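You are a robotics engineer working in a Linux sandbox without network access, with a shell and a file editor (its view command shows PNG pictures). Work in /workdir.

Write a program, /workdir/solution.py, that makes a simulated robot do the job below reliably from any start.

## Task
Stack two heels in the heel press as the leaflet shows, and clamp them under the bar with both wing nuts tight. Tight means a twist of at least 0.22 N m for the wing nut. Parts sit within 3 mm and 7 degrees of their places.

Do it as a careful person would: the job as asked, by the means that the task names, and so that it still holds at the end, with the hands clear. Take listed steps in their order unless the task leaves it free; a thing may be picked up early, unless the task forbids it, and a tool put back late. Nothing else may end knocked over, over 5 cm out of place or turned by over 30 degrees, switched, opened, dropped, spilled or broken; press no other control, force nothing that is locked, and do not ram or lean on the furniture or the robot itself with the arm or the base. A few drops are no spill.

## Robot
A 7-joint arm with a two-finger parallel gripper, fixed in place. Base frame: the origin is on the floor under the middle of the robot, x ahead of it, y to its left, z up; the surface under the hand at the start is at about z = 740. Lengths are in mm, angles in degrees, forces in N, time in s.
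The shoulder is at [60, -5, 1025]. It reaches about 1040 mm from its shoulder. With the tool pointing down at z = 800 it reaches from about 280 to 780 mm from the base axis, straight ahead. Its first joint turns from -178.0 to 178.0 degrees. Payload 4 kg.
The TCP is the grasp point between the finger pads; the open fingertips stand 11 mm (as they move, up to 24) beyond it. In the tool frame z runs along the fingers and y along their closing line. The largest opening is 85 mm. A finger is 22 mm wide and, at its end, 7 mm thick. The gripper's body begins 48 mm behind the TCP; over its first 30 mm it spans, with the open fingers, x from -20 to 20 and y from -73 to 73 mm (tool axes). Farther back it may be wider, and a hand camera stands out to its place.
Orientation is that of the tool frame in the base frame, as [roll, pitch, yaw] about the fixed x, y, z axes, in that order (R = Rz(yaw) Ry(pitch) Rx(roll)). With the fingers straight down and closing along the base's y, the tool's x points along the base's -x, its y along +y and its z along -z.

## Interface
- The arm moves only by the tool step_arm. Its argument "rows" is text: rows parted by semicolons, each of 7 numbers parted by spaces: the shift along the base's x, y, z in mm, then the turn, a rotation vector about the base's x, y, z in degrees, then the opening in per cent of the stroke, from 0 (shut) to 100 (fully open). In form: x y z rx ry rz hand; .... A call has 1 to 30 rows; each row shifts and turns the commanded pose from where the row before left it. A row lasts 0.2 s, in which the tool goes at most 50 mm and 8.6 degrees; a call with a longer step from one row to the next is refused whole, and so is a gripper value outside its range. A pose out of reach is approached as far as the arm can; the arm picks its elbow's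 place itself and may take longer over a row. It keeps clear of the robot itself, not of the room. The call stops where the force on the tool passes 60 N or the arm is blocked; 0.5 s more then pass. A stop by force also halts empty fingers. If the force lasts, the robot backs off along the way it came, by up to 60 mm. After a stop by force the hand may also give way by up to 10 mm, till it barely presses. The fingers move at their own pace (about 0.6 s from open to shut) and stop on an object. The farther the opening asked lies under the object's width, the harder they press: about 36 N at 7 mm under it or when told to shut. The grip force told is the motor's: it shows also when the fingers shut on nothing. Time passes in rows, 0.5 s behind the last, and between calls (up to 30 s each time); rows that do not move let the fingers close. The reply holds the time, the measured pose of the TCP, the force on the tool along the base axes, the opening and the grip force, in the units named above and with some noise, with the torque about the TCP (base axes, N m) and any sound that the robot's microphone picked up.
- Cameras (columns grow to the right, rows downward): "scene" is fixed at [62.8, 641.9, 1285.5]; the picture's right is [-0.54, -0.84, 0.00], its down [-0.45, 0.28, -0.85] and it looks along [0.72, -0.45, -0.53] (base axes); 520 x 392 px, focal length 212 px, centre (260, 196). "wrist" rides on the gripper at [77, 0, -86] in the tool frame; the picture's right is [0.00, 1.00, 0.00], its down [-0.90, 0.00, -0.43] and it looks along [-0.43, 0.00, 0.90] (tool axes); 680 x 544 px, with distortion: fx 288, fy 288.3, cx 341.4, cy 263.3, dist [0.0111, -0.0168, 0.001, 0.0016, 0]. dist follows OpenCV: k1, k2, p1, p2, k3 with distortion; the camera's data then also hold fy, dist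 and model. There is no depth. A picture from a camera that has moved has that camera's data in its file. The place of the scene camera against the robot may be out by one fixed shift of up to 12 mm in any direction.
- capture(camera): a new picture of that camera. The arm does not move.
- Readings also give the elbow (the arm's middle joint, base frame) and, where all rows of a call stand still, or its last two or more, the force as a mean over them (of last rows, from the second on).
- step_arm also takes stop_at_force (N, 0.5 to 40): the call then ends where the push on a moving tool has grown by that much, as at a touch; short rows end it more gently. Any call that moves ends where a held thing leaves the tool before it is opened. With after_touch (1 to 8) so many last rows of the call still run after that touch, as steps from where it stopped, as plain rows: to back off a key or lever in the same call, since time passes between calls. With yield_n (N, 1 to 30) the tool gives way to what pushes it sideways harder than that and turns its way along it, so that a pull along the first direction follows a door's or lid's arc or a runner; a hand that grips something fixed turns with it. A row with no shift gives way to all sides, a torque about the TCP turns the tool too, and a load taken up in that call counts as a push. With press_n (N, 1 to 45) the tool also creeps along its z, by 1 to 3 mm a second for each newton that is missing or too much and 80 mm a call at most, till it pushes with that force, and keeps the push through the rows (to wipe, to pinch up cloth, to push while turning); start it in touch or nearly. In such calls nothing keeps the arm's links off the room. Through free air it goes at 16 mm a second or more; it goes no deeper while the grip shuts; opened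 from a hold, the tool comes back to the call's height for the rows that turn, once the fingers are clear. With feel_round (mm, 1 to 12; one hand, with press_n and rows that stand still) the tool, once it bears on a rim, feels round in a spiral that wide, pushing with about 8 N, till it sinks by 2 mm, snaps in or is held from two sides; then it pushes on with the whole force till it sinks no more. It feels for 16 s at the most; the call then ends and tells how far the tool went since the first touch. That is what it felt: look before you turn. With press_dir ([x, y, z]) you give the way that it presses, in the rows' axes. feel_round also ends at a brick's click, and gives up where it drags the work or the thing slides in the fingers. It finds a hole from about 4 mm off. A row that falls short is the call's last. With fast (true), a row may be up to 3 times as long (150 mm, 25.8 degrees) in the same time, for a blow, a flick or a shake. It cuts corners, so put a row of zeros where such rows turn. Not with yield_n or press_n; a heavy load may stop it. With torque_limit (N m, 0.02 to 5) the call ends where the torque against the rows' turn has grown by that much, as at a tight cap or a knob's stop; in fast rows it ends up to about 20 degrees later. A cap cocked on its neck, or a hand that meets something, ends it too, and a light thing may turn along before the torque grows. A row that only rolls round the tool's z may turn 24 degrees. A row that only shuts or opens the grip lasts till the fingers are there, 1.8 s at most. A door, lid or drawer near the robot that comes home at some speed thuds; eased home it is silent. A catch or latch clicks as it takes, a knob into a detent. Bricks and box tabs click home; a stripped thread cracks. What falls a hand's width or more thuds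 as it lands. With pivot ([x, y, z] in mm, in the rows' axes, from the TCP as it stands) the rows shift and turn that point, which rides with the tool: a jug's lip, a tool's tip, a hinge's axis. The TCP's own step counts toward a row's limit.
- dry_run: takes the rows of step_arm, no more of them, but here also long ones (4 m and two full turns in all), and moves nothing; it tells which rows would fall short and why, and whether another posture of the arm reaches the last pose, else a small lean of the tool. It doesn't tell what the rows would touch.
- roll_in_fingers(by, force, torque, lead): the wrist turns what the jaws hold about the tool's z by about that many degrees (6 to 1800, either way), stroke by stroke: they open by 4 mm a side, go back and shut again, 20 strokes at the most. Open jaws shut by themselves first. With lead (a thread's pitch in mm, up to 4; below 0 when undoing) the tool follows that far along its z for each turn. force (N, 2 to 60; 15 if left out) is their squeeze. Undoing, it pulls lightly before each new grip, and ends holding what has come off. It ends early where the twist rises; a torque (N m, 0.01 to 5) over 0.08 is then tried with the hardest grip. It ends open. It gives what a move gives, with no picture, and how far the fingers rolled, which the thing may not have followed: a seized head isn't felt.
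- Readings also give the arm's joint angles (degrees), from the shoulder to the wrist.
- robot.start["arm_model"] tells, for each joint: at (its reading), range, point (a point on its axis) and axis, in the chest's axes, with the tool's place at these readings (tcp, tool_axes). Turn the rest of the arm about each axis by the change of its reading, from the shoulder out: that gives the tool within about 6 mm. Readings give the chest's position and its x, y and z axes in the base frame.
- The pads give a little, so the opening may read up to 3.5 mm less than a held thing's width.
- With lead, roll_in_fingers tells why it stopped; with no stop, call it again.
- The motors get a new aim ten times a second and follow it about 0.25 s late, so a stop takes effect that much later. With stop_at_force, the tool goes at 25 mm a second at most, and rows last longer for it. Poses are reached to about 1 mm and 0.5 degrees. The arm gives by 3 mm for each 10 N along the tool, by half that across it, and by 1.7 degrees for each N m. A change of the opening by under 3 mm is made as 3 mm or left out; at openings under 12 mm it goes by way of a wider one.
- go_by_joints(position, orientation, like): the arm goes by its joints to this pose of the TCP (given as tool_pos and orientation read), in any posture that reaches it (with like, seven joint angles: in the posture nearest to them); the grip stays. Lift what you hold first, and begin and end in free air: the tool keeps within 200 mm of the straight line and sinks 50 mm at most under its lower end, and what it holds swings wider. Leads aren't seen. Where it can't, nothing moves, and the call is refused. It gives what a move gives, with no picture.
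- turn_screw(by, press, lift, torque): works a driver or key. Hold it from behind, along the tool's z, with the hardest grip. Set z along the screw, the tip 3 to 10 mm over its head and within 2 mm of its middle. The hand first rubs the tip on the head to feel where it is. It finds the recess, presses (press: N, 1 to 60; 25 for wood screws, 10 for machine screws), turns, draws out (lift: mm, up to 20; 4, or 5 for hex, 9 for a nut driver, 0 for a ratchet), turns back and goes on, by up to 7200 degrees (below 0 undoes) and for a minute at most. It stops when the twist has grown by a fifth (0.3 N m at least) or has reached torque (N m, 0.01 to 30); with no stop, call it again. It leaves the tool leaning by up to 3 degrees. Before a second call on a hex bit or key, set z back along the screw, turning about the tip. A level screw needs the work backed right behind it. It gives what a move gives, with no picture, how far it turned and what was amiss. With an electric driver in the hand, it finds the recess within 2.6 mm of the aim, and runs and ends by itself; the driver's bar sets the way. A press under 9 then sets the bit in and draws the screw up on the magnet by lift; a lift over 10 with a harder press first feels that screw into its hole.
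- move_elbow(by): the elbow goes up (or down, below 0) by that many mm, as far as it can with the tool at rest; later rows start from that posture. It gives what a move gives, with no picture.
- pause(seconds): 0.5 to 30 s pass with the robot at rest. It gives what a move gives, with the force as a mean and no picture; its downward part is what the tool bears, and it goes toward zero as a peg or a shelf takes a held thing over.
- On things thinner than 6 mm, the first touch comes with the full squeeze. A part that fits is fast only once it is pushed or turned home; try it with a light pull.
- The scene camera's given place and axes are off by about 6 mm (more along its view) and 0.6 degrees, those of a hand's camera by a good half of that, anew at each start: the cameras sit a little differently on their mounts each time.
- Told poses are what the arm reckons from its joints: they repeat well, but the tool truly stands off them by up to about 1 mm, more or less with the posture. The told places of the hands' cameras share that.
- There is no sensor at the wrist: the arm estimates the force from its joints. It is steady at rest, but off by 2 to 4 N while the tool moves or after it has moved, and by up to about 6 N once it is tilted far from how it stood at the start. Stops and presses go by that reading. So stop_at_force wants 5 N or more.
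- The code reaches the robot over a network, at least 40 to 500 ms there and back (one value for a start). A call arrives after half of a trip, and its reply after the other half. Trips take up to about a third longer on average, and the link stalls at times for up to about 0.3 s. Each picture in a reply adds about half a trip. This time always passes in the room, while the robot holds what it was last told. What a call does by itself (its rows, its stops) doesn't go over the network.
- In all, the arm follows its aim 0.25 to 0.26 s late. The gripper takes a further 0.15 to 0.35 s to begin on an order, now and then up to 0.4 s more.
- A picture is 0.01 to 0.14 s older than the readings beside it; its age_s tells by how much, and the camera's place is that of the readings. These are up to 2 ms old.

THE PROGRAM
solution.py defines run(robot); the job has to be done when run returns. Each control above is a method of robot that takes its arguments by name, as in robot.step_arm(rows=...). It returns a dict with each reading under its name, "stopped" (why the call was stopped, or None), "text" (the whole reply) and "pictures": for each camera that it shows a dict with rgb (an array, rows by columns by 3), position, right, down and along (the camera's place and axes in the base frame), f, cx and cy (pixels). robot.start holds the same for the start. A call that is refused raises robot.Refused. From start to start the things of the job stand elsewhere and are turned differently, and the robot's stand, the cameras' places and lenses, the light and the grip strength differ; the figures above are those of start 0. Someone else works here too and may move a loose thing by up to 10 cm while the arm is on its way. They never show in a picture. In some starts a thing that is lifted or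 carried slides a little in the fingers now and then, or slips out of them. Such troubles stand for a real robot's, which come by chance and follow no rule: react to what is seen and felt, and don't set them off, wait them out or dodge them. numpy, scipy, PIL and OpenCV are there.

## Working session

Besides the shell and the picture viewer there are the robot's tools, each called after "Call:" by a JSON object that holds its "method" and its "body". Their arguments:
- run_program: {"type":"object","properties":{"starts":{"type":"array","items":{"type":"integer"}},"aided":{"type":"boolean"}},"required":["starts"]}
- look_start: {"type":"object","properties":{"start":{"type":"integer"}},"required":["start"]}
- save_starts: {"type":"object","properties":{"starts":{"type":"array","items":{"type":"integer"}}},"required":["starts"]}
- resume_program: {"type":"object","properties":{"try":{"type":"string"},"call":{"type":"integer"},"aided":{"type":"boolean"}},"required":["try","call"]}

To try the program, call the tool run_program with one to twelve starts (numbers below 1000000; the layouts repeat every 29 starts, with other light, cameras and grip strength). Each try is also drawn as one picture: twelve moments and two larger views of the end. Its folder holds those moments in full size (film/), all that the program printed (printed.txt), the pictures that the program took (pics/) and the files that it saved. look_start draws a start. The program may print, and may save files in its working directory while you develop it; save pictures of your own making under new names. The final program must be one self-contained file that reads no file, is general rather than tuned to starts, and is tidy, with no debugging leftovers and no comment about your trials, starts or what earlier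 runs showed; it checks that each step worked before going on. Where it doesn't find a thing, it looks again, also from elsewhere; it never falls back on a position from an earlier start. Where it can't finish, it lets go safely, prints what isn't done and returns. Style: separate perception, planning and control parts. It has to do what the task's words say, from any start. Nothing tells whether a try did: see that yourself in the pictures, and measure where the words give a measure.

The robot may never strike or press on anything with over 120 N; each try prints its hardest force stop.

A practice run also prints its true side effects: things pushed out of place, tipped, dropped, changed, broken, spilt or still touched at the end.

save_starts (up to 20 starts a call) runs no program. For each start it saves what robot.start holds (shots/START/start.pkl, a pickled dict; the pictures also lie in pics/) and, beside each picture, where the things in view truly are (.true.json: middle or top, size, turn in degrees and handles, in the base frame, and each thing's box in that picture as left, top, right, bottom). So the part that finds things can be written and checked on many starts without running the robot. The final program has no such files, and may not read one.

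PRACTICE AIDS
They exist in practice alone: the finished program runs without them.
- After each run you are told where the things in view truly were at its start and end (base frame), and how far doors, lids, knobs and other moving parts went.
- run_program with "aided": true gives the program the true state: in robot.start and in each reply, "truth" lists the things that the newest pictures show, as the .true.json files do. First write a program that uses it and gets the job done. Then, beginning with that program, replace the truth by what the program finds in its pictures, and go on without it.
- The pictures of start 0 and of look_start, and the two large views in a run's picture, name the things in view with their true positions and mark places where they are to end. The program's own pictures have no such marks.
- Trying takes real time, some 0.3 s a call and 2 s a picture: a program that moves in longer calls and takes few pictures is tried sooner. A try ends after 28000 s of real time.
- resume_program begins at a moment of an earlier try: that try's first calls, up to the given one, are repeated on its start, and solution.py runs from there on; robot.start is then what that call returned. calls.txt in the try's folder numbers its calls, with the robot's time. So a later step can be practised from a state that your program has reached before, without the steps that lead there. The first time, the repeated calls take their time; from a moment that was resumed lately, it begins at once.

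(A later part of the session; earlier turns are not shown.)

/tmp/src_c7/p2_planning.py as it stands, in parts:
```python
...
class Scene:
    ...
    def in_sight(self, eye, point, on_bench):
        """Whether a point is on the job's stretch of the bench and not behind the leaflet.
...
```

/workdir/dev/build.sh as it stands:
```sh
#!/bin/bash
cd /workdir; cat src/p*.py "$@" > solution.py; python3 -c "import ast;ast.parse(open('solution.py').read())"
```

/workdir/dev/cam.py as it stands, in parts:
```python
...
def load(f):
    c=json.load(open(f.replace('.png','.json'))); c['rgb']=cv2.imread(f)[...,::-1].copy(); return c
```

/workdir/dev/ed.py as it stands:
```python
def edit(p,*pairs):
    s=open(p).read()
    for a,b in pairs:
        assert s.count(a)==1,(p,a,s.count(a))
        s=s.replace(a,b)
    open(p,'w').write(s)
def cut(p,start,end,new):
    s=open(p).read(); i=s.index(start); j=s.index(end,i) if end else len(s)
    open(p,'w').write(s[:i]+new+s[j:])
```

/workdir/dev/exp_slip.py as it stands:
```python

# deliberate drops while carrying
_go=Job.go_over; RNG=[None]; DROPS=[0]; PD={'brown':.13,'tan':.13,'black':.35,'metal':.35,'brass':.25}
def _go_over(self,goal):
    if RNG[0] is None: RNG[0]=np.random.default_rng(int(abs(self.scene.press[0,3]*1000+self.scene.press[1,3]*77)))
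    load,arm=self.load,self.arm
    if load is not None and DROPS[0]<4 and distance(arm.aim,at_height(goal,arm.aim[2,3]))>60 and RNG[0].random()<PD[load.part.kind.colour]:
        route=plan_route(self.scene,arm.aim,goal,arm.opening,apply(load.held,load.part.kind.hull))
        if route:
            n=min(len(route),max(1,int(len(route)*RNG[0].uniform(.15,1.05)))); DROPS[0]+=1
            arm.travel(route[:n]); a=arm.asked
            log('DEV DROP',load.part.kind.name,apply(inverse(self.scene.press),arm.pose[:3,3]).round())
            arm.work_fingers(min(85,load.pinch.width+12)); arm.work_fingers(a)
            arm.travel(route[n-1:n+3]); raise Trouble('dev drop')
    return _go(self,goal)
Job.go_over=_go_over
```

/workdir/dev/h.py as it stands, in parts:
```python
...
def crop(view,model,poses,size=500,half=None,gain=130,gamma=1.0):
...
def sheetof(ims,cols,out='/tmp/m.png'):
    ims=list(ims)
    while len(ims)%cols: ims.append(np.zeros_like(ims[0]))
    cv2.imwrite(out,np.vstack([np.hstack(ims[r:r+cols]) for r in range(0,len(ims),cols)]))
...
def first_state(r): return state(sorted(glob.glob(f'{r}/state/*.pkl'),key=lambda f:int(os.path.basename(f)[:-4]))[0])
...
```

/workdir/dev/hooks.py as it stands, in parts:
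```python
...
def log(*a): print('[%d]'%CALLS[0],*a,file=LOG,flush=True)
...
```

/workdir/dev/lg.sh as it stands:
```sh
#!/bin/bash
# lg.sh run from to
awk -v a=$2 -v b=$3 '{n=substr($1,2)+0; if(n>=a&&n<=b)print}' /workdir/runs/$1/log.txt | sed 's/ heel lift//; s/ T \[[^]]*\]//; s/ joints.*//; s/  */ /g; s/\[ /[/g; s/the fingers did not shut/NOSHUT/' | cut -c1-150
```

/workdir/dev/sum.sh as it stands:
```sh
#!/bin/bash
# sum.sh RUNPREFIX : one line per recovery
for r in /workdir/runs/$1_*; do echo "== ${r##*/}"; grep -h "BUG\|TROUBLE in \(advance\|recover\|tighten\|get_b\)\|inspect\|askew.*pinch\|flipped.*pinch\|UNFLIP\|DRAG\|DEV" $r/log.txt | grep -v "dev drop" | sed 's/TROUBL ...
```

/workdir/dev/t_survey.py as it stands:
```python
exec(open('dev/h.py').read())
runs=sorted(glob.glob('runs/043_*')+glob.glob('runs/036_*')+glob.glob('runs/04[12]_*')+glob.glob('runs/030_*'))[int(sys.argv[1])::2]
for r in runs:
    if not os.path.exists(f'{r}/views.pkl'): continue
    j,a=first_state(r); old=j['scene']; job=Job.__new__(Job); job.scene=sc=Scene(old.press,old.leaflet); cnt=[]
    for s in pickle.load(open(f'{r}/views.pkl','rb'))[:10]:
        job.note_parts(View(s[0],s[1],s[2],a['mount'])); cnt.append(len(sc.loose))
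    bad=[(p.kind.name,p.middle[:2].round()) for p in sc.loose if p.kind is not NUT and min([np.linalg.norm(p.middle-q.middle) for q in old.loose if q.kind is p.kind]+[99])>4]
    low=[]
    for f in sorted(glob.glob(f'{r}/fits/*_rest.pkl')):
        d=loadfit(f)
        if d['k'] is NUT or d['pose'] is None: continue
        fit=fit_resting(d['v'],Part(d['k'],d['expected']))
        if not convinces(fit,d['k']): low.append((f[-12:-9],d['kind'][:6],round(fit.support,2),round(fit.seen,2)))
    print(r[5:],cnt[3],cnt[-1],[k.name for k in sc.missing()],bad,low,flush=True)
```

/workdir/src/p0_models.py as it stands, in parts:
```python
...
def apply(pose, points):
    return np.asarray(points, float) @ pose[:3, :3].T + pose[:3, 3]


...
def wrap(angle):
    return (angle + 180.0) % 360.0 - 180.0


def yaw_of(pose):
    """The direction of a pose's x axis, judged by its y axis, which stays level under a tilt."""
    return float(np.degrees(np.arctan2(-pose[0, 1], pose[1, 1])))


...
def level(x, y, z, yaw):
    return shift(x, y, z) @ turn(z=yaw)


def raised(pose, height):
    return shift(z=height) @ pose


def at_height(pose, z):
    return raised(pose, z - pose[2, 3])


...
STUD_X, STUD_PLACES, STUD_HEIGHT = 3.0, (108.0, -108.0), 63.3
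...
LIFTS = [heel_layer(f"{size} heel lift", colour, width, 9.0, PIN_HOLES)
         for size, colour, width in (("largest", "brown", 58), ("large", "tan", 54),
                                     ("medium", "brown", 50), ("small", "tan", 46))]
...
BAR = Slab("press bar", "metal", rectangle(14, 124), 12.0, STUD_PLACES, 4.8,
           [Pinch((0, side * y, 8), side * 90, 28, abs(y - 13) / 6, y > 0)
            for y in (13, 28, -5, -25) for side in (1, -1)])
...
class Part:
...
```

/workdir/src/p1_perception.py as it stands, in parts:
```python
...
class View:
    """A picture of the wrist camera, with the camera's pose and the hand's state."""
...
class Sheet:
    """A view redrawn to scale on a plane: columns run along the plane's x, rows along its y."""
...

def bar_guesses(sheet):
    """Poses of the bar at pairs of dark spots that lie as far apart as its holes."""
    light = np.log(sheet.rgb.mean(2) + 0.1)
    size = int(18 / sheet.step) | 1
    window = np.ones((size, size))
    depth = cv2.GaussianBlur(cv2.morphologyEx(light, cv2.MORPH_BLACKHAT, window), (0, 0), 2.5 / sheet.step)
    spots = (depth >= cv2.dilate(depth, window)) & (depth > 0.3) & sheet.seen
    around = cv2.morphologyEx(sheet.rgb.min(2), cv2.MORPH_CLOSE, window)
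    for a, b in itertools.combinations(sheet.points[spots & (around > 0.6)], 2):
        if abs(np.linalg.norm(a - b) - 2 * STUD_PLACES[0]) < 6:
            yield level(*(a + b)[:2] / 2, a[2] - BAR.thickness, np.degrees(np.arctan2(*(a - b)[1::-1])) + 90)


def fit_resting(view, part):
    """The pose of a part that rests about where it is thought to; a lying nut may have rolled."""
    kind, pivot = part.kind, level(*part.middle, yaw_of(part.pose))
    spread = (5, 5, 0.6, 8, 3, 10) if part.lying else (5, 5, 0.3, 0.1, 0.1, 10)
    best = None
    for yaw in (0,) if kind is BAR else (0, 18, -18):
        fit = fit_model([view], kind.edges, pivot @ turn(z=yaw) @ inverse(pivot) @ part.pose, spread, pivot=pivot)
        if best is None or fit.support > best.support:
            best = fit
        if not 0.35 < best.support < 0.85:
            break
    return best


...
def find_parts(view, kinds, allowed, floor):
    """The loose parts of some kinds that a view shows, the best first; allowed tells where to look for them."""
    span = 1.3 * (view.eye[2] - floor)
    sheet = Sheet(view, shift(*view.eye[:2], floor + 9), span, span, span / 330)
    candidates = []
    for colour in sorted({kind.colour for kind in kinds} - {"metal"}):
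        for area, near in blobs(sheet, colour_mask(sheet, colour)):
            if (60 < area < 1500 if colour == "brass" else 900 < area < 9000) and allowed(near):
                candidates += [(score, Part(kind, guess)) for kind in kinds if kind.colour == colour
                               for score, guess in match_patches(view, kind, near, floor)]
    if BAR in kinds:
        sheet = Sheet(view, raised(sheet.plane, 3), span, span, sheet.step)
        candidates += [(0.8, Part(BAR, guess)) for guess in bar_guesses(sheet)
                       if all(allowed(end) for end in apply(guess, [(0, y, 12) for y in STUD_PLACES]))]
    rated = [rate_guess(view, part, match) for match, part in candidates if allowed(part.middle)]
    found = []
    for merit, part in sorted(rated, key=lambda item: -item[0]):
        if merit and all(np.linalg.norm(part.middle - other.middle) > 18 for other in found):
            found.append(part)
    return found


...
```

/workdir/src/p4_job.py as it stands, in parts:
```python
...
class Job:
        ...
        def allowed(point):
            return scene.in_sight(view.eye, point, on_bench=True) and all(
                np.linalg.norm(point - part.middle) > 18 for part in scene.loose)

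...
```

View /tmp/m.png

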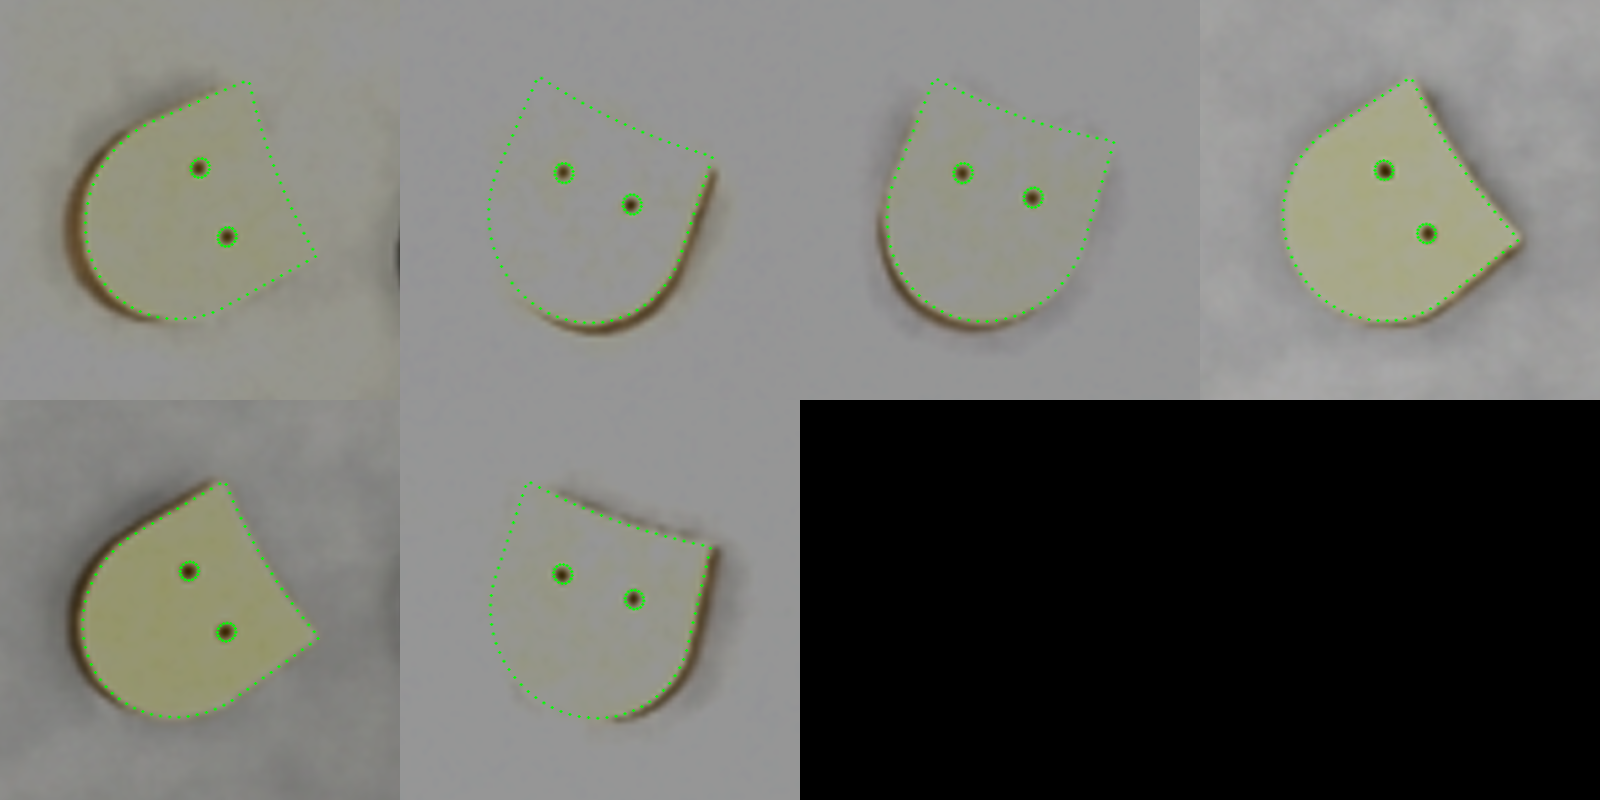

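```bash
cd /workdir; cat > /tmp/e.py <<'E'
exec(open('dev/ed.py').read())
cut('src/p1_perception.py','def bar_guesses(sheet):','def fit_resting(view, part):','''def hole_guesses(sheet, kind):
    """Poses of a part at pairs of dark spots that lie as far apart as its holes; these show even in glare."""
    light, apart = np.log(sheet.rgb.mean(2) + 0.1), np.ptp(kind.holes)
    window = np.ones((int(18 / sheet.step) | 1,) * 2)
    depth = cv2.morphologyEx(light, cv2.MORPH_BLACKHAT, window)
    depth = cv2.GaussianBlur(depth, (0, 0), 0.52 * kind.hole_radius / sheet.step)
    spots = (depth >= cv2.dilate(depth, window)) & (depth > 0.3) & sheet.seen
    around = cv2.morphologyEx(sheet.rgb.min(2), cv2.MORPH_CLOSE, window)
    for a, b in itertools.permutations(sheet.points[spots & (around > 0.6)], 2):
        if abs(np.linalg.norm(a - b) - apart) < 2.5 + apart / 60:
            yield level(*(a + b)[:2] / 2, a[2] - kind.thickness, np.degrees(np.arctan2(*(a - b)[1::-1])) + 90)


''')
edit('src/p1_perception.py',
('''    if BAR in kinds:
        sheet = Sheet(view, raised(sheet.plane, 3), span, span, sheet.step)
        candidates += [(0.8, Part(BAR, guess)) for guess in bar_guesses(sheet)
                       if all(allowed(end) for end in apply(guess, [(0, y, 12) for y in STUD_PLACES]))]
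''','''    for kind in [kind for kind in kinds if kind.colour in ("metal", "tan")]:
        sheet = Sheet(view, at_height(sheet.plane, floor + kind.thickness), span, span, sheet.step)
        candidates += [(0.8, Part(kind, guess)) for guess in hole_guesses(sheet, kind)
                       if all(allowed(apply(guess, (0, y, kind.thickness))) for y in kind.holes)]
'''))
E
python /tmp/e.py; grep -n "bar_guesses" -r src dev/*.py; sed -n '/^def hole_guesses/,/^def fit_resting/p' src/p1_perception.py | tail -5; awk 'length>120{print FILENAME": "FNR}' src/*.py; (python dev/t_survey.py 0 > /tmp/o1 2>&1 &) ; time python dev/t_survey.py 1 | grep -v "13 13 \[\] \[\] \[\]"; sleep 20; grep -v "13 13 \[\] \[\] \[\]" /tmp/o1; wc -l /tmp/o1
```

```text
        if abs(np.linalg.norm(a - b) - apart) < 2.5 + apart / 60:
            yield level(*(a + b)[:2] / 2, a[2] - kind.thickness, np.degrees(np.arctan2(*(a - b)[1::-1])) + 90)


def fit_resting(view, part):
036_start36 12 12 ['press bar'] [] []
043_start35 13 13 [] [('large heel lift', array([ 749., -236.]))] []
030_start34 12 13 [] [] []
042_start36 12 12 ['press bar'] [] []
042_start94 12 12 ['press bar'] [] []
043_start33 13 13 [] [('medium heel lift', array([401., -70.]))] [('137', 'medium', 0.73, 1.0), ('148', 'medium', 0.71, 1.0), ('159', 'medium', 0.69, 1.0), ('170', 'medium', 0.68, 1.0)]
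16 /tmp/o1
real	4m45.661s
user	4m27.858s
sys	0m5.125s
```

```bash
cd /workdir; cat > /tmp/c.py <<'E'
exec(open('dev/h.py').read())
ims=[]
for r in ('runs/043_start35','runs/042_start35','runs/042_start99','runs/042_start94'):
  j,a=first_state(r); sc=j['scene']
  for i,s in enumerate(pickle.load(open(f'{r}/views.pkl','rb'))[:4]):
    v=View(s[0],s[1],s[2],a['mount']); t=time.time()
    P=find_parts(v,[LIFTS[1],LIFTS[3]],lambda p: sc.in_sight(v.eye,p,True),sc.floor); out=[]
    for p in P:
        q=min([q for q in sc.loose],key=lambda q:np.linalg.norm(p.middle-q.middle)); f=fit_resting(v,p)
        e=np.linalg.norm(p.middle-q.middle); out.append('%s/%s %.1f %d s%.2f'%(p.kind.name[:5],q.kind.name[:5],e,wrap(yaw_of(p.pose)-yaw_of(q.pose)),f.support))
        if e>3 and len(ims)<4: ims.append(crop(v,p.kind.edges,[p.pose,q.pose],400,gain=150))
    print(r[5:],i,'%.1fs'%(time.time()-t),out)
if ims: sheetof(ims,4)
E
python /tmp/c.py
```

```text
043_start35 0 3.5s ['small/small 0.0 0 s0.92', 'large/large 4.3 0 s0.89']
043_start35 1 3.5s ['small/small 0.0 0 s0.91', 'large/large 1.8 0 s0.81']
043_start35 2 5.6s ['small/small 3.6 0 s0.95', 'large/large 0.0 0 s0.91']
043_start35 3 6.2s ['large/large 2.9 0 s1.00', 'small/small 1.0 0 s1.00']
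042_start35 0 3.5s ['small/small 0.0 0 s0.92', 'large/large 2.7 0 s0.89']
042_start35 1 4.1s ['small/small 0.0 0 s0.93', 'large/large 1.1 0 s0.77']
042_start35 2 4.0s ['small/small 2.3 0 s0.95', 'large/large 0.0 0 s0.91']
042_start35 3 6.4s ['large/large 1.9 0 s1.00']
042_start99 0 6.6s ['small/small 0.0 0 s1.00', 'large/large 0.0 0 s1.00', 'small/small 0.0 0 s1.00', 'large/large 0.0 0 s1.00']
042_start99 1 3.4s ['large/large 0.8 0 s1.00', 'small/small 0.8 0 s1.00']
042_start99 2 2.9s ['small/small 0.3 0 s1.00', 'large/large 0.1 0 s1.00']
042_start99 3 3.0s ['small/small 0.2 0 s1.00', 'small/small 0.2 0 s1.00']
042_start94 0 5.9s ['large/large 0.0 0 s1.00', 'large/large 0.0 0 s1.00', 'small/small 0.0 0 s1.00', 'small/small 0.0 0 s0.99']
042_start94 1 3.5s ['large/large 0.7 0 s1.00', 'large/large 0.7 0 s1.00', 'small/small 0.8 0 s1.00']
042_start94 2 2.1s ['small/small 0.4 0 s1.00']
042_start94 3 4.7s ['large/large 0.7 0 s1.00', 'small/small 0.6 0 s1.00', 'large/large 0.4 0 s1.00']
```

View /tmp/m.png

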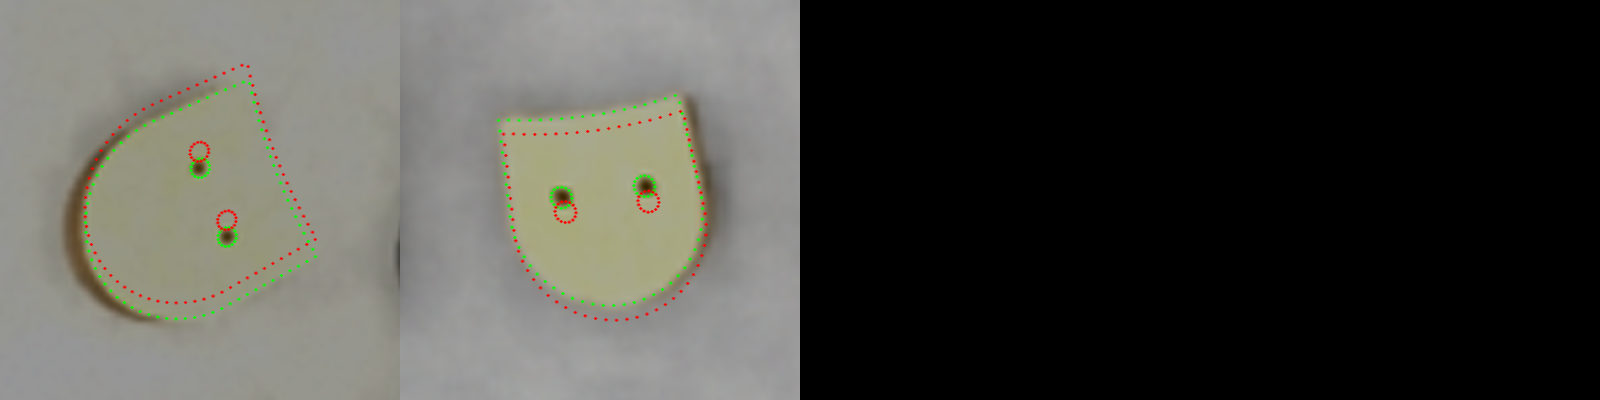

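```bash
cd /workdir; dev/build.sh dev/hooks.py dev/exp_slip.py
```

```text
(no output)
```

Call:
{"method": "run_program", "body": {"starts": [33,145,146,148,156,159,161,163]}}

```text
start 33: the program ran to its end; ended at 1958 s after 773 calls; force stops 0; side effects: none; picture: runs/044_start33/film.png
truly, at the start (base frame, mm): largest heel lift middle [719.0, 361.0, 744.0], turned 20.0 degrees; large heel lift middle [362.0, -269.0, 744.0], turned -6.0 degrees; medium heel lift middle [622.0, 511.0, 744.0], turned -144.0 degrees; small heel lift middle [513.0, -85.0, 744.0], turned 111.0 degrees; rubber heel tip middle [408.0, 364.0, 744.0], turned -2.0 degrees; largest heel lift middle [481.0, -187.0, 744.0], turned -54.0 degrees; large heel lift middle [452.0, 525.0, 744.0], turned -73.0 degrees; medium heel lift middle [402.0, -71.0, 744.0], turned 180.0 degrees; small heel lift middle [511.0, 348.0, 744.0], turned 115.0 degrees; rubber heel tip middle [604.0, -196.0, 744.0], turned 112.0 degrees; press bar middle [382.0, 160.0, 746.0], turned -87.0 degrees; wing nut middle [640.0, 288.0, 748.0], turned -5.0 degrees; wing nut middle [603.0, 155.0, 748.0], turned 144.0 degrees; heel leaflet middle [796.0, -8.0, 873.0], turned -77.0 degrees
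truly, at the end (base frame, mm): largest heel lift middle [536.0, 54.0, 760.0], turned -90.0 degrees; large heel lift middle [535.0, 53.0, 769.0], turned -90.0 degrees; medium heel lift middle [532.0, 53.0, 778.0], turned -90.0 degrees; small heel lift middle [531.0, 54.0, 787.0], turned -90.0 degrees; rubber heel tip middle [529.0, 54.0, 795.0], turned -90.0 degrees; largest heel lift middle [536.0, 146.0, 760.0], turned -89.0 degrees; large heel lift middle [534.0, 146.0, 769.0], turned -89.0 degrees; medium heel lift middle [532.0, 146.0, 778.0], turned -90.0 degrees; small heel lift middle [530.0, 146.0, 787.0], turned -89.0 degrees; rubber heel tip middle [529.0, 146.0, 795.0], turned -90.0 degrees; press bar middle [529.0, 100.0, 805.0], turned -90.0 degrees; wing nut middle [530.0, 208.0, 822.0], turned 117.0 degrees; wing nut middle [530.0, -8.0, 822.0], turned 180.0 degrees; heel leaflet middle [796.0, -8.0, 873.0], turned -77.0 degrees
Trouble: the fingers did not shut on the medium heel lift as they should.
Trouble: dev drop.
Trouble: dev drop.
Trouble: dev drop.
Trouble: the arm did not get through (stopped in row 9: the held thing left the tool; the commanded pose is now the measured one).
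Trouble: the rubber heel tip did not go down into its place.
Both heels are clamped, and both wing nuts are tight.

start 145: the program ran to its end; ended at 1793 s after 746 calls; force stops 0; side effects: none; picture: runs/044_start145/film.png
truly, at the start (base frame, mm): largest heel lift middle [755.0, 289.0, 744.0], turned -75.0 degrees; large heel lift middle [475.0, -363.0, 744.0], turned 86.0 degrees; medium heel lift middle [691.0, 430.0, 744.0], turned 84.0 degrees; small heel lift middle [613.0, -195.0, 744.0], turned 178.0 degrees; rubber heel tip middle [509.0, 300.0, 744.0], turned 147.0 degrees; largest heel lift middle [680.0, -324.0, 744.0], turned -94.0 degrees; large heel lift middle [729.0, 49.0, 744.0], turned -38.0 degrees; medium heel lift middle [429.0, 87.0, 744.0], turned 110.0 degrees; small heel lift middle [730.0, 194.0, 744.0], turned -107.0 degrees; rubber heel tip middle [438.0, -269.0, 744.0], turned -138.0 degrees; press bar middle [519.0, -21.0, 746.0], turned -91.0 degrees; wing nut middle [564.0, 197.0, 748.0], turned -27.0 degrees; wing nut middle [512.0, -236.0, 748.0], turned 14.0 degrees
truly, at the end (base frame, mm): largest heel lift middle [637.0, 46.0, 760.0], turned -90.0 degrees; large heel lift middle [635.0, 46.0, 769.0], turned -90.0 degrees; medium heel lift middle [633.0, -46.0, 778.0], turned -89.0 degrees; small heel lift middle [630.0, 46.0, 787.0], turned -90.0 degrees; rubber heel tip middle [629.0, 46.0, 795.0], turned -90.0 degrees; largest heel lift middle [637.0, -47.0, 760.0], turned -90.0 degrees; large heel lift middle [635.0, -46.0, 769.0], turned -90.0 degrees; medium heel lift middle [632.0, 46.0, 778.0], turned -90.0 degrees; small heel lift middle [630.0, -46.0, 787.0], turned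 -90.0 degrees; rubber heel tip middle [629.0, -46.0, 795.0], turned -90.0 degrees; press bar middle [629.0, 0.0, 805.0], turned -90.0 degrees; wing nut middle [630.0, 108.0, 822.0], turned 141.0 degrees; wing nut middle [630.0, -108.0, 822.0], turned -16.0 degrees; heel leaflet middle [917.0, -10.0, 873.0], turned -90.0 degrees
Trouble: the fingers did not shut on the largest heel lift as they should.
Trouble: dev drop.
Trouble: the arm did not get through (stopped in row 17: the held thing left the tool; the commanded pose is now the measured one).
Trouble: the medium heel lift has slid in the fingers.
Trouble: dev drop.
Trouble: dev drop.
Trouble: the arm did not get through (stopped in row 15: the held thing left the tool; the commanded pose is now the measured one).
Trouble: dev drop.
Both heels are clamped, and both wing nuts are tight.

start 146: the program ran to its end; ended at 1322 s after 662 calls; force stops 0; side effects: hl lift4 on the floor; picture: runs/044_start146/film.png
truly, at the start (base frame, mm): largest heel lift middle [394.0, 771.0, 744.0], turned -16.0 degrees; large heel lift middle [649.0, 20.0, 744.0], turned 80.0 degrees; medium heel lift middle [449.0, 674.0, 744.0], turned -27.0 degrees; small heel lift middle [733.0, 55.0, 744.0], turned -38.0 degrees; rubber heel tip middle [191.0, 548.0, 744.0], turned 26.0 degrees; largest heel lift middle [730.0, 205.0, 744.0], turned -42.0 degrees; large heel lift middle [348.0, 271.0, 744.0], turned 171.0 degrees; medium heel lift middle [495.0, 123.0, 744.0], turned 55.0 degrees; small heel lift middle [304.0, 509.0, 744.0], turned 94.0 degrees; rubber heel tip middle [668.0, 152.0, 744.0], turned 58.0 degrees; press bar middle [459.0, 268.0, 746.0], turned 134.0 degrees; wing nut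 middle [475.0, 553.0, 748.0], turned -52.0 degrees; wing nut middle [364.0, 410.0, 748.0], turned 164.0 degrees
truly, at the end (base frame, mm): largest heel lift middle [554.0, 347.0, 760.0], turned -45.0 degrees; large heel lift middle [487.0, 410.0, 769.0], turned -46.0 degrees; medium heel lift middle [551.0, 345.0, 778.0], turned -45.0 degrees; small heel lift middle [484.0, 408.0, 787.0], turned -48.0 degrees; rubber heel tip middle [483.0, 407.0, 796.0], turned -47.0 degrees; largest heel lift middle [488.0, 412.0, 760.0], turned -45.0 degrees; large heel lift middle [553.0, 346.0, 769.0], turned -45.0 degrees; medium heel lift middle [486.0, 409.0, 778.0], turned -45.0 degrees; small heel lift middle [549.0, 343.0, 787.0], turned -45.0 degrees; press bar middle [459.0, 268.0, 746.0], turned 134.0 degrees; wing nut middle [475.0, 553.0, 748.0], turned -52.0 degrees; wing nut middle [365.0, 410.0, 748.0], turned 168.0 degrees; heel leaflet middle [732.0, 550.0, 873.0], turned -54.0 degrees
Trouble: dev drop.
Trouble: dev drop.
Trouble: dev drop.
Trouble: dev drop.
Trouble: no rubber heel tip was found.
Trouble: no rubber heel tip was found.
Trouble: the arm did not get through (it fell short).
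Trouble: the arm did not get through (it fell short).
Trouble: the arm did not get through (it fell short).
Trouble: the arm did not get through (it fell short).
Not done: fit the rubber heel tip on the right; fit the press bar; fit the wing nut on the left; fit the wing nut on the right; tighten the wing nuts.

start 148: the program ran to its end; ended at 1326 s after 575 calls; force stops 0; side effects: none; picture: runs/044_start148/film.png
truly, at the start (base frame, mm): largest heel lift middle [498.0, 337.0, 744.0], turned 72.0 degrees; large heel lift middle [435.0, -140.0, 744.0], turned -24.0 degrees; medium heel lift middle [621.0, 249.0, 744.0], turned 141.0 degrees; small heel lift middle [514.0, -373.0, 744.0], turned 42.0 degrees; rubber heel tip middle [488.0, 231.0, 744.0], turned 141.0 degrees; largest heel lift middle [603.0, -337.0, 744.0], turned -119.0 degrees; large heel lift middle [532.0, 155.0, 744.0], turned 2.0 degrees; medium heel lift middle [436.0, -398.0, 744.0], turned 81.0 degrees; small heel lift middle [427.0, -62.0, 744.0], turned -102.0 degrees; rubber heel tip middle [582.0, -451.0, 744.0], turned 157.0 degrees; press bar middle [670.0, -102.0, 746.0], turned 90.0 degrees; wing nut middle [608.0, 168.0, 748.0], turned -139.0 degrees; wing nut middle [460.0, 7.0, 748.0], turned -14.0 degrees
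truly, at the end (base frame, mm): largest heel lift middle [587.0, -96.0, 760.0], turned -90.0 degrees; large heel lift middle [585.0, -96.0, 769.0], turned -90.0 degrees; medium heel lift middle [583.0, -4.0, 778.0], turned -90.0 degrees; small heel lift middle [581.0, -4.0, 787.0], turned -90.0 degrees; rubber heel tip middle [580.0, -4.0, 795.0], turned -90.0 degrees; largest heel lift middle [587.0, -5.0, 760.0], turned -90.0 degrees; large heel lift middle [585.0, -4.0, 769.0], turned -90.0 degrees; medium heel lift middle [583.0, -96.0, 778.0], turned -90.0 degrees; small heel lift middle [581.0, -96.0, 787.0], turned -90.0 degrees; rubber heel tip middle [580.0, -96.0, 795.0], turned -90.0 degrees; press bar middle [581.0, -50.0, 805.0], turned 90.0 degrees; wing nut middle [580.0, -158.0, 822.0], turned 125.0 degrees; wing nut middle [580.0, 58.0, 822.0], turned -173.0 degrees; heel leaflet middle [836.0, -115.0, 873.0], turned -85.0 degrees
Trouble: dev drop.
Trouble: dev drop.
Trouble: dev drop.
Trouble: dev drop.
Trouble: the fingers did not shut on the wing nut as they should.
Both heels are clamped, and both wing nuts are tight.

start 156: the program ran to its end; ended at 1529 s after 648 calls; force stops 0; side effects: none; picture: runs/044_start156/film.png
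truly, at the start (base frame, mm): largest heel lift middle [643.0, 489.0, 744.0], turned 11.0 degrees; large heel lift middle [637.0, -99.0, 744.0], turned 80.0 degrees; medium heel lift middle [717.0, 345.0, 744.0], turned 70.0 degrees; small heel lift middle [467.0, 2.0, 744.0], turned -18.0 degrees; rubber heel tip middle [500.0, 313.0, 744.0], turned -174.0 degrees; largest heel lift middle [804.0, -132.0, 744.0], turned -49.0 degrees; large heel lift middle [588.0, 387.0, 744.0], turned -94.0 degrees; medium heel lift middle [716.0, 84.0, 744.0], turned 81.0 degrees; small heel lift middle [492.0, 462.0, 744.0], turned -127.0 degrees; rubber heel tip middle [512.0, -128.0, 744.0], turned 61.0 degrees; press bar middle [543.0, 107.0, 746.0], turned -94.0 degrees; wing nut middle [643.0, 300.0, 748.0], turned 86.0 degrees; wing nut middle [726.0, 215.0, 748.0], turned 141.0 degrees
truly, at the end (base frame, mm): largest heel lift middle [637.0, 53.0, 760.0], turned -90.0 degrees; large heel lift middle [634.0, 146.0, 769.0], turned -90.0 degrees; medium heel lift middle [633.0, 146.0, 778.0], turned -90.0 degrees; small heel lift middle [631.0, 54.0, 787.0], turned -90.0 degrees; rubber heel tip middle [629.0, 146.0, 795.0], turned -90.0 degrees; largest heel lift middle [637.0, 146.0, 760.0], turned -90.0 degrees; large heel lift middle [635.0, 54.0, 769.0], turned -90.0 degrees; medium heel lift middle [633.0, 54.0, 778.0], turned -90.0 degrees; small heel lift middle [630.0, 146.0, 787.0], turned -90.0 degrees; rubber heel tip middle [630.0, 54.0, 795.0], turned -90.0 degrees; press bar middle [630.0, 99.0, 805.0], turned 90.0 degrees; wing nut middle [630.0, 208.0, 822.0], turned -144.0 degrees; wing nut middle [630.0, -8.0, 822.0], turned -177.0 degrees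; heel leaflet middle [895.0, 208.0, 873.0], turned -81.0 degrees
Trouble: dev drop.
Trouble: the fingers met something beside the large heel lift.
Trouble: dev drop.
Trouble: dev drop.
Trouble: dev drop.
Both heels are clamped, and both wing nuts are tight.

start 159: the program ran to its end; ended at 1075 s after 519 calls; force stops 0; side effects: none; picture: runs/044_start159/film.png
truly, at the start (base frame, mm): largest heel lift middle [700.0, 269.0, 744.0], turned 121.0 degrees; large heel lift middle [512.0, -393.0, 744.0], turned 9.0 degrees; medium heel lift middle [669.0, 93.0, 744.0], turned 126.0 degrees; small heel lift middle [680.0, -127.0, 744.0], turned -114.0 degrees; rubber heel tip middle [417.0, 265.0, 744.0], turned 98.0 degrees; largest heel lift middle [535.0, -286.0, 744.0], turned -106.0 degrees; large heel lift middle [590.0, 257.0, 744.0], turned -86.0 degrees; medium heel lift middle [402.0, -291.0, 744.0], turned -7.0 degrees; small heel lift middle [425.0, 374.0, 744.0], turned 64.0 degrees; rubber heel tip middle [631.0, -228.0, 744.0], turned -125.0 degrees; press bar middle [463.0, 87.0, 746.0], turned -93.0 degrees; wing nut middle [453.0, -81.0, 748.0], turned -101.0 degrees; wing nut middle [683.0, -32.0, 748.0], turned -119.0 degrees
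truly, at the end (base frame, mm): largest heel lift middle [587.0, 46.0, 760.0], turned -90.0 degrees; large heel lift middle [585.0, 46.0, 769.0], turned -90.0 degrees; medium heel lift middle [583.0, -46.0, 778.0], turned -90.0 degrees; small heel lift middle [581.0, 46.0, 787.0], turned -90.0 degrees; rubber heel tip middle [417.0, 265.0, 744.0], turned 98.0 degrees; largest heel lift middle [587.0, -46.0, 760.0], turned -90.0 degrees; large heel lift middle [585.0, -46.0, 769.0], turned -90.0 degrees; medium heel lift middle [583.0, 46.0, 778.0], turned -90.0 degrees; small heel lift middle [538.0, 171.0, 763.0], turned 155.0 degrees; rubber heel tip middle [631.0, -228.0, 744.0], turned -125.0 degrees; press bar middle [463.0, 87.0, 746.0], turned -93.0 degrees; wing nut middle [453.0, -81.0, 748.0], turned -101.0 degrees; wing nut middle [683.0, -32.0, 748.0], turned -119.0 degrees; heel leaflet middle [849.0, -70.0, 873.0], turned -83.0 degrees
Trouble: the arm did not get through (stopped in row 6: the held thing left the tool; the commanded pose is now the measured one).
Trouble: dev drop.
Trouble: dev drop.
Trouble: dev drop.
Trouble: the small heel lift did not go down into its place.
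Trouble: the arm did not get through (stopped in row 16: the held thing left the tool; the commanded pose is now the measured one).
Trouble: no small heel lift was found.
Trouble: no small heel lift was found.
Trouble: no small heel lift was found.
Trouble: no small heel lift was found.
Not done: fit the small heel lift on the right; fit the rubber heel tip on the left; fit the rubber heel tip on the right; fit the press bar; fit the wing nut on the left; fit the wing nut on the right; tighten the wing nuts.

start 161: the program ran to its end; ended at 1861 s after 710 calls; force stops 0; side effects: none; picture: runs/044_start161/film.png
truly, at the start (base frame, mm): largest heel lift middle [578.0, 223.0, 744.0], turned -143.0 degrees; large heel lift middle [397.0, -222.0, 744.0], turned -141.0 degrees; medium heel lift middle [673.0, 224.0, 744.0], turned 103.0 degrees; small heel lift middle [762.0, -355.0, 744.0], turned 125.0 degrees; rubber heel tip middle [547.0, 305.0, 744.0], turned 95.0 degrees; largest heel lift middle [634.0, -276.0, 744.0], turned -58.0 degrees; large heel lift middle [434.0, 189.0, 744.0], turned -1.0 degrees; medium heel lift middle [420.0, -343.0, 744.0], turned -167.0 degrees; small heel lift middle [755.0, 317.0, 744.0], turned -118.0 degrees; rubber heel tip middle [556.0, -395.0, 744.0], turned 41.0 degrees; press bar middle [415.0, -30.0, 746.0], turned -89.0 degrees; wing nut middle [688.0, 71.0, 748.0], turned -65.0 degrees; wing nut middle [499.0, 107.0, 748.0], turned 36.0 degrees
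truly, at the end (base frame, mm): largest heel lift middle [587.0, -46.0, 760.0], turned -90.0 degrees; large heel lift middle [585.0, -47.0, 769.0], turned -90.0 degrees; medium heel lift middle [583.0, -47.0, 778.0], turned -90.0 degrees; small heel lift middle [580.0, -47.0, 787.0], turned -90.0 degrees; rubber heel tip middle [579.0, -46.0, 795.0], turned -90.0 degrees; largest heel lift middle [587.0, 45.0, 760.0], turned -90.0 degrees; large heel lift middle [585.0, 46.0, 769.0], turned -90.0 degrees; medium heel lift middle [583.0, 45.0, 778.0], turned -90.0 degrees; small heel lift middle [580.0, 45.0, 787.0], turned -90.0 degrees; rubber heel tip middle [579.0, 46.0, 795.0], turned -90.0 degrees; press bar middle [579.0, 0.0, 805.0], turned -90.0 degrees; wing nut middle [580.0, 108.0, 822.0], turned -71.0 degrees; wing nut middle [580.0, -108.0, 822.0], turned -14.0 degrees; heel leaflet middle [840.0, -16.0, 873.0], turned -87.0 degrees
Trouble: dev drop.
Trouble: dev drop.
Trouble: dev drop.
Trouble: dev drop.
Both heels are clamped, and both wing nuts are tight.

start 163: the program ran to its end; ended at 1874 s after 740 calls; force stops 0; side effects: none; picture: runs/044_start163/film.png
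truly, at the start (base frame, mm): largest heel lift middle [360.0, 419.0, 744.0], turned -78.0 degrees; large heel lift middle [597.0, 52.0, 744.0], turned 33.0 degrees; medium heel lift middle [121.0, 360.0, 744.0], turned -138.0 degrees; small heel lift middle [475.0, 102.0, 744.0], turned -120.0 degrees; rubber heel tip middle [199.0, 287.0, 744.0], turned -37.0 degrees; largest heel lift middle [738.0, 87.0, 744.0], turned -45.0 degrees; large heel lift middle [314.0, 594.0, 744.0], turned -105.0 degrees; medium heel lift middle [701.0, -18.0, 744.0], turned 141.0 degrees; small heel lift middle [233.0, 432.0, 744.0], turned -150.0 degrees; rubber heel tip middle [817.0, 22.0, 744.0], turned -38.0 degrees; press bar middle [342.0, 265.0, 746.0], turned -56.0 degrees; wing nut middle [502.0, 361.0, 748.0], turned 9.0 degrees; wing nut middle [509.0, 20.0, 748.0], turned -102.0 degrees
truly, at the end (base frame, mm): largest heel lift middle [489.0, 271.0, 760.0], turned -45.0 degrees; large heel lift middle [552.0, 204.0, 769.0], turned -45.0 degrees; medium heel lift middle [551.0, 202.0, 778.0], turned -45.0 degrees; small heel lift middle [483.0, 267.0, 787.0], turned -45.0 degrees; rubber heel tip middle [483.0, 265.0, 795.0], turned -45.0 degrees; largest heel lift middle [554.0, 206.0, 760.0], turned -45.0 degrees; large heel lift middle [487.0, 270.0, 769.0], turned -45.0 degrees; medium heel lift middle [485.0, 268.0, 778.0], turned -45.0 degrees; small heel lift middle [549.0, 201.0, 787.0], turned -45.0 degrees; rubber heel tip middle [548.0, 200.0, 795.0], turned -45.0 degrees; press bar middle [516.0, 234.0, 805.0], turned 135.0 degrees; wing nut middle [592.0, 157.0, 822.0], turned -4.0 degrees; wing nut middle [440.0, 310.0, 822.0], turned 43.0 degrees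; heel leaflet middle [748.0, 367.0, 873.0], turned -41.0 degrees
Trouble: the arm did not get through (stopped in row 12: the held thing left the tool; the commanded pose is now the measured one).
Trouble: the arm did not get through (stopped in row 18: the held thing left the tool; the commanded pose is now the measured one).
Trouble: the arm did not get through (stopped in row 5: the held thing left the tool; the commanded pose is now the measured one).
Trouble: the arm did not get through (stopped in row 16: the held thing left the tool; the commanded pose is now the measured one).
Trouble: dev drop.
Trouble: dev drop.
Trouble: the arm did not get through (stopped in row 6: the held thing left the tool; the commanded pose is now the measured one).
Both heels are clamped, and both wing nuts are tight.
```

```bash
cd /workdir; dev/sum.sh 044 1100 | grep -A1 "146\|159\|start33"; n=$(grep -n "did not go down" runs/044_start159/log.txt | head -1 | sed 's/.*\[\([0-9]*\)\].*/\1/'); dev/lg.sh 044_start159 $((n-32)) $((n+40))
```

```text
== 044_start146
[183] DEV DROP tip ;[198] inspect tip 4 slant 74, askew, flipped);[198] take tip slant 74 tilt 0 roll 1 askew flipped;[237] DEV DROP tip ;[252] inspect tip 4 slant 48, askew, flipped);[252] take tip slant 48 tilt 0 roll -2 askew flipped;[274] DEV DROP tip ;[289] inspect tip 4 slant 23, askew, flipped);[289] take tip slant 23 tilt 0 roll 0 askew flipped;[296] DEV DROP tip ;[311] inspect tip 4 None;[323] inspect tip 4 None;[337] inspect tip 4 None;[347] inspect tip 4 None;[361] inspect tip 4 None;[369] inspect tip 4 None;[379] inspect tip 4 None;[387] inspect tip 4 None;[397] inspect tip 4 None;[405] inspect tip 4 None;[413] inspect tip 4 None;[413] T no tip was found;[425] inspect tip 4 None;[433] inspect tip 4 None;[443] inspect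 tip 4 None;[451] inspect tip 4 None;[461] inspect tip 4 None;[469] inspect tip 4 None;[479] inspect tip 4 None;[487] inspect tip 4 None;[499] inspect tip 4 None;[507] inspect tip 4 None;[517] inspect tip 3 None;[525] inspect tip 4 None;[535] inspect tip 4 None;[545] inspect tip 4 None;[553] inspect tip 4 None;[563] inspect tip 4 None;[571] inspect tip 4 None;
--
== 044_start159
[30] T row 6 SLIP;[77] DEV DROP large ;[140] DEV DROP medium ;[157] DEV DROP medium ;[232] T the small did not go down into its place;[234] TROUBLE in recover row 16 SLIP;[246] inspect small 4 None;[260] inspect small 4 None;[276] inspect small 4 None;[292] inspect small 4 None;[300] inspect small 4 None;[300] T no small was found;[312] inspect small 4 None;[322] inspect small 4 None;[332] inspect small 4 None;[348] inspect small 4 None;[364] inspect small 4 None;[372] inspect small 4 None;[372] T no small was found;[384] inspect small 4 None;[394] inspect small 4 None;[404] inspect small 4 None;[420] inspect small 4 None;[436] inspect small 4 None;[444] inspect small 4 None;[444] T no small was found;[456] inspect small 4 None;[468] inspect small 4 None;[478] inspect small 4 None;[492] inspect small 4 None;[508] inspect small 4 None;[516] inspect small 4 None;[516] T no small was found;
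--
== 044_start33
[91] T NOSHUT medium;[182] DEV DROP tip ;[199] DEV DROP tip ;[214] take tip slant 0 tilt 58 roll 0 flipped;[236] DEV DROP tip ;[249] take tip slant 0 tilt 15 roll 0 flipped;[262] take tip slant 0 tilt 58 roll 0 flipped;[285] T row 9 SLIP;[297] inspect tip 4 slant 70, askew, );[297] take tip slant 70 tilt 0 roll 1 askew;[313] take tip slant 0 tilt 58 roll 0 flipped;[344] take tip slant 0 tilt 0 roll 0 flipped;[357] take tip slant 0 tilt 58 roll 0 flipped;[393] T the tip did not go down into its place;[445] inspect wing nut 5 slant 90, , );[466] inspect wing nut 5 slant 0, , );[493] inspect wing nut 5 slant 91, , );[493] DRAG wing nut tilt 0 way [30.61 73.91 0. ];[513] inspect wing nut 5 slant 122, , );[513] DRAG wing nut tilt 0 way [30.61 73.91 0. ];[533] inspect wing nut 5 slant 123, , );[556] inspect wing nut 5 slant 123, , );[576] inspect wing nut 5 slant 0, , );
[201] held small sup 0.97 seen 0.93 moved [-0.52 0.41 0.02 0.04 0.32 0.16] w 46.9
[203] held small sup 0.89 seen 0.93 moved [-0.59 0.42 0.03 -0.04 0.31 0.12] w 46.9
[205] stop_a=10 pos [581.0, 45.8, 805.0] F [1.7, -0.5, 1.0] w 46.9 stopped in row 13: touch
[208] stacked small sup 0.98 seen 1.00 moved [0.44 -0.52 -0.11 0. 0.01 0.12]
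[208] === advance small 1 clock 438.2 real 576
[211] rest measure small moved [-1.09 0.26 -0.14 0. -0.01 0.11]
[211] take small [425.05 374.63 744.15] slant 0 tilt 0 roll 0 pinch -90 47 open 61.0
[214] stop_a=8 pos [424.8, 374.1, 762.3] F [-1.1, 2.1, 0.7] w 60.9 
[217] held small sup 0.97 seen 0.94 moved [-1.15 -0.25 0.04 -0.01 0.66 -0.15] w 46.9
[219] held small sup 0.64 seen 0.93 moved [1.49 -0.41 0.05 0.13 1.22 -0.11] w 46.2
[221] stop_a=10 pos [580.7, -45.8, 809.4] F [0.1, -1.2, 1.2] w 46.2 stopped in row 13: touch
[224] held small sup 0.66 seen 0.93 moved [1.47 -0.41 0.05 0.12 1.2 -0.13] w 46.2
[226] stop_a=10 pos [580.6, -46.4, 809.2] F [0.5, -0.8, 1.7] w 46.2 stopped in row 13: touch
[229] held small sup 0.66 seen 0.93 moved [1.48 -0.41 0.05 0.13 1.22 -0.15] w 46.2
[231] stop_a=10 pos [580.9, -44.3, 822.7] F [0.5, -2.5, 2.1] w 46.2 stopped in row 5: touch
[232] TROUBLE in advance the small did not go down into its place
[232] RECOVER 46.2 38 True
[233] set down slant 0 tool slant 0
[234] pos [546.8, 210.4, 864.7] F [2.1, -0.8, 1.1] w 36.7 stopped in row 16: the held thing left the tool
[234] TROUBLE in set_down the arm did not get through (stopped in row 16: the held thing left the tool; the commanded pose is now the measured one)
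[234] TROUBLE in recover the arm did not get through (stopped in row 16: the held thing left the tool; the commanded pose is now the measured one)
[234] RECOVER 36.7 38 True
[236] search [[547. 210. 865.]
[246] inspect small [538. 170. 760.] 4 None
[260] inspect small [450. -96. 760.] 4 None
```

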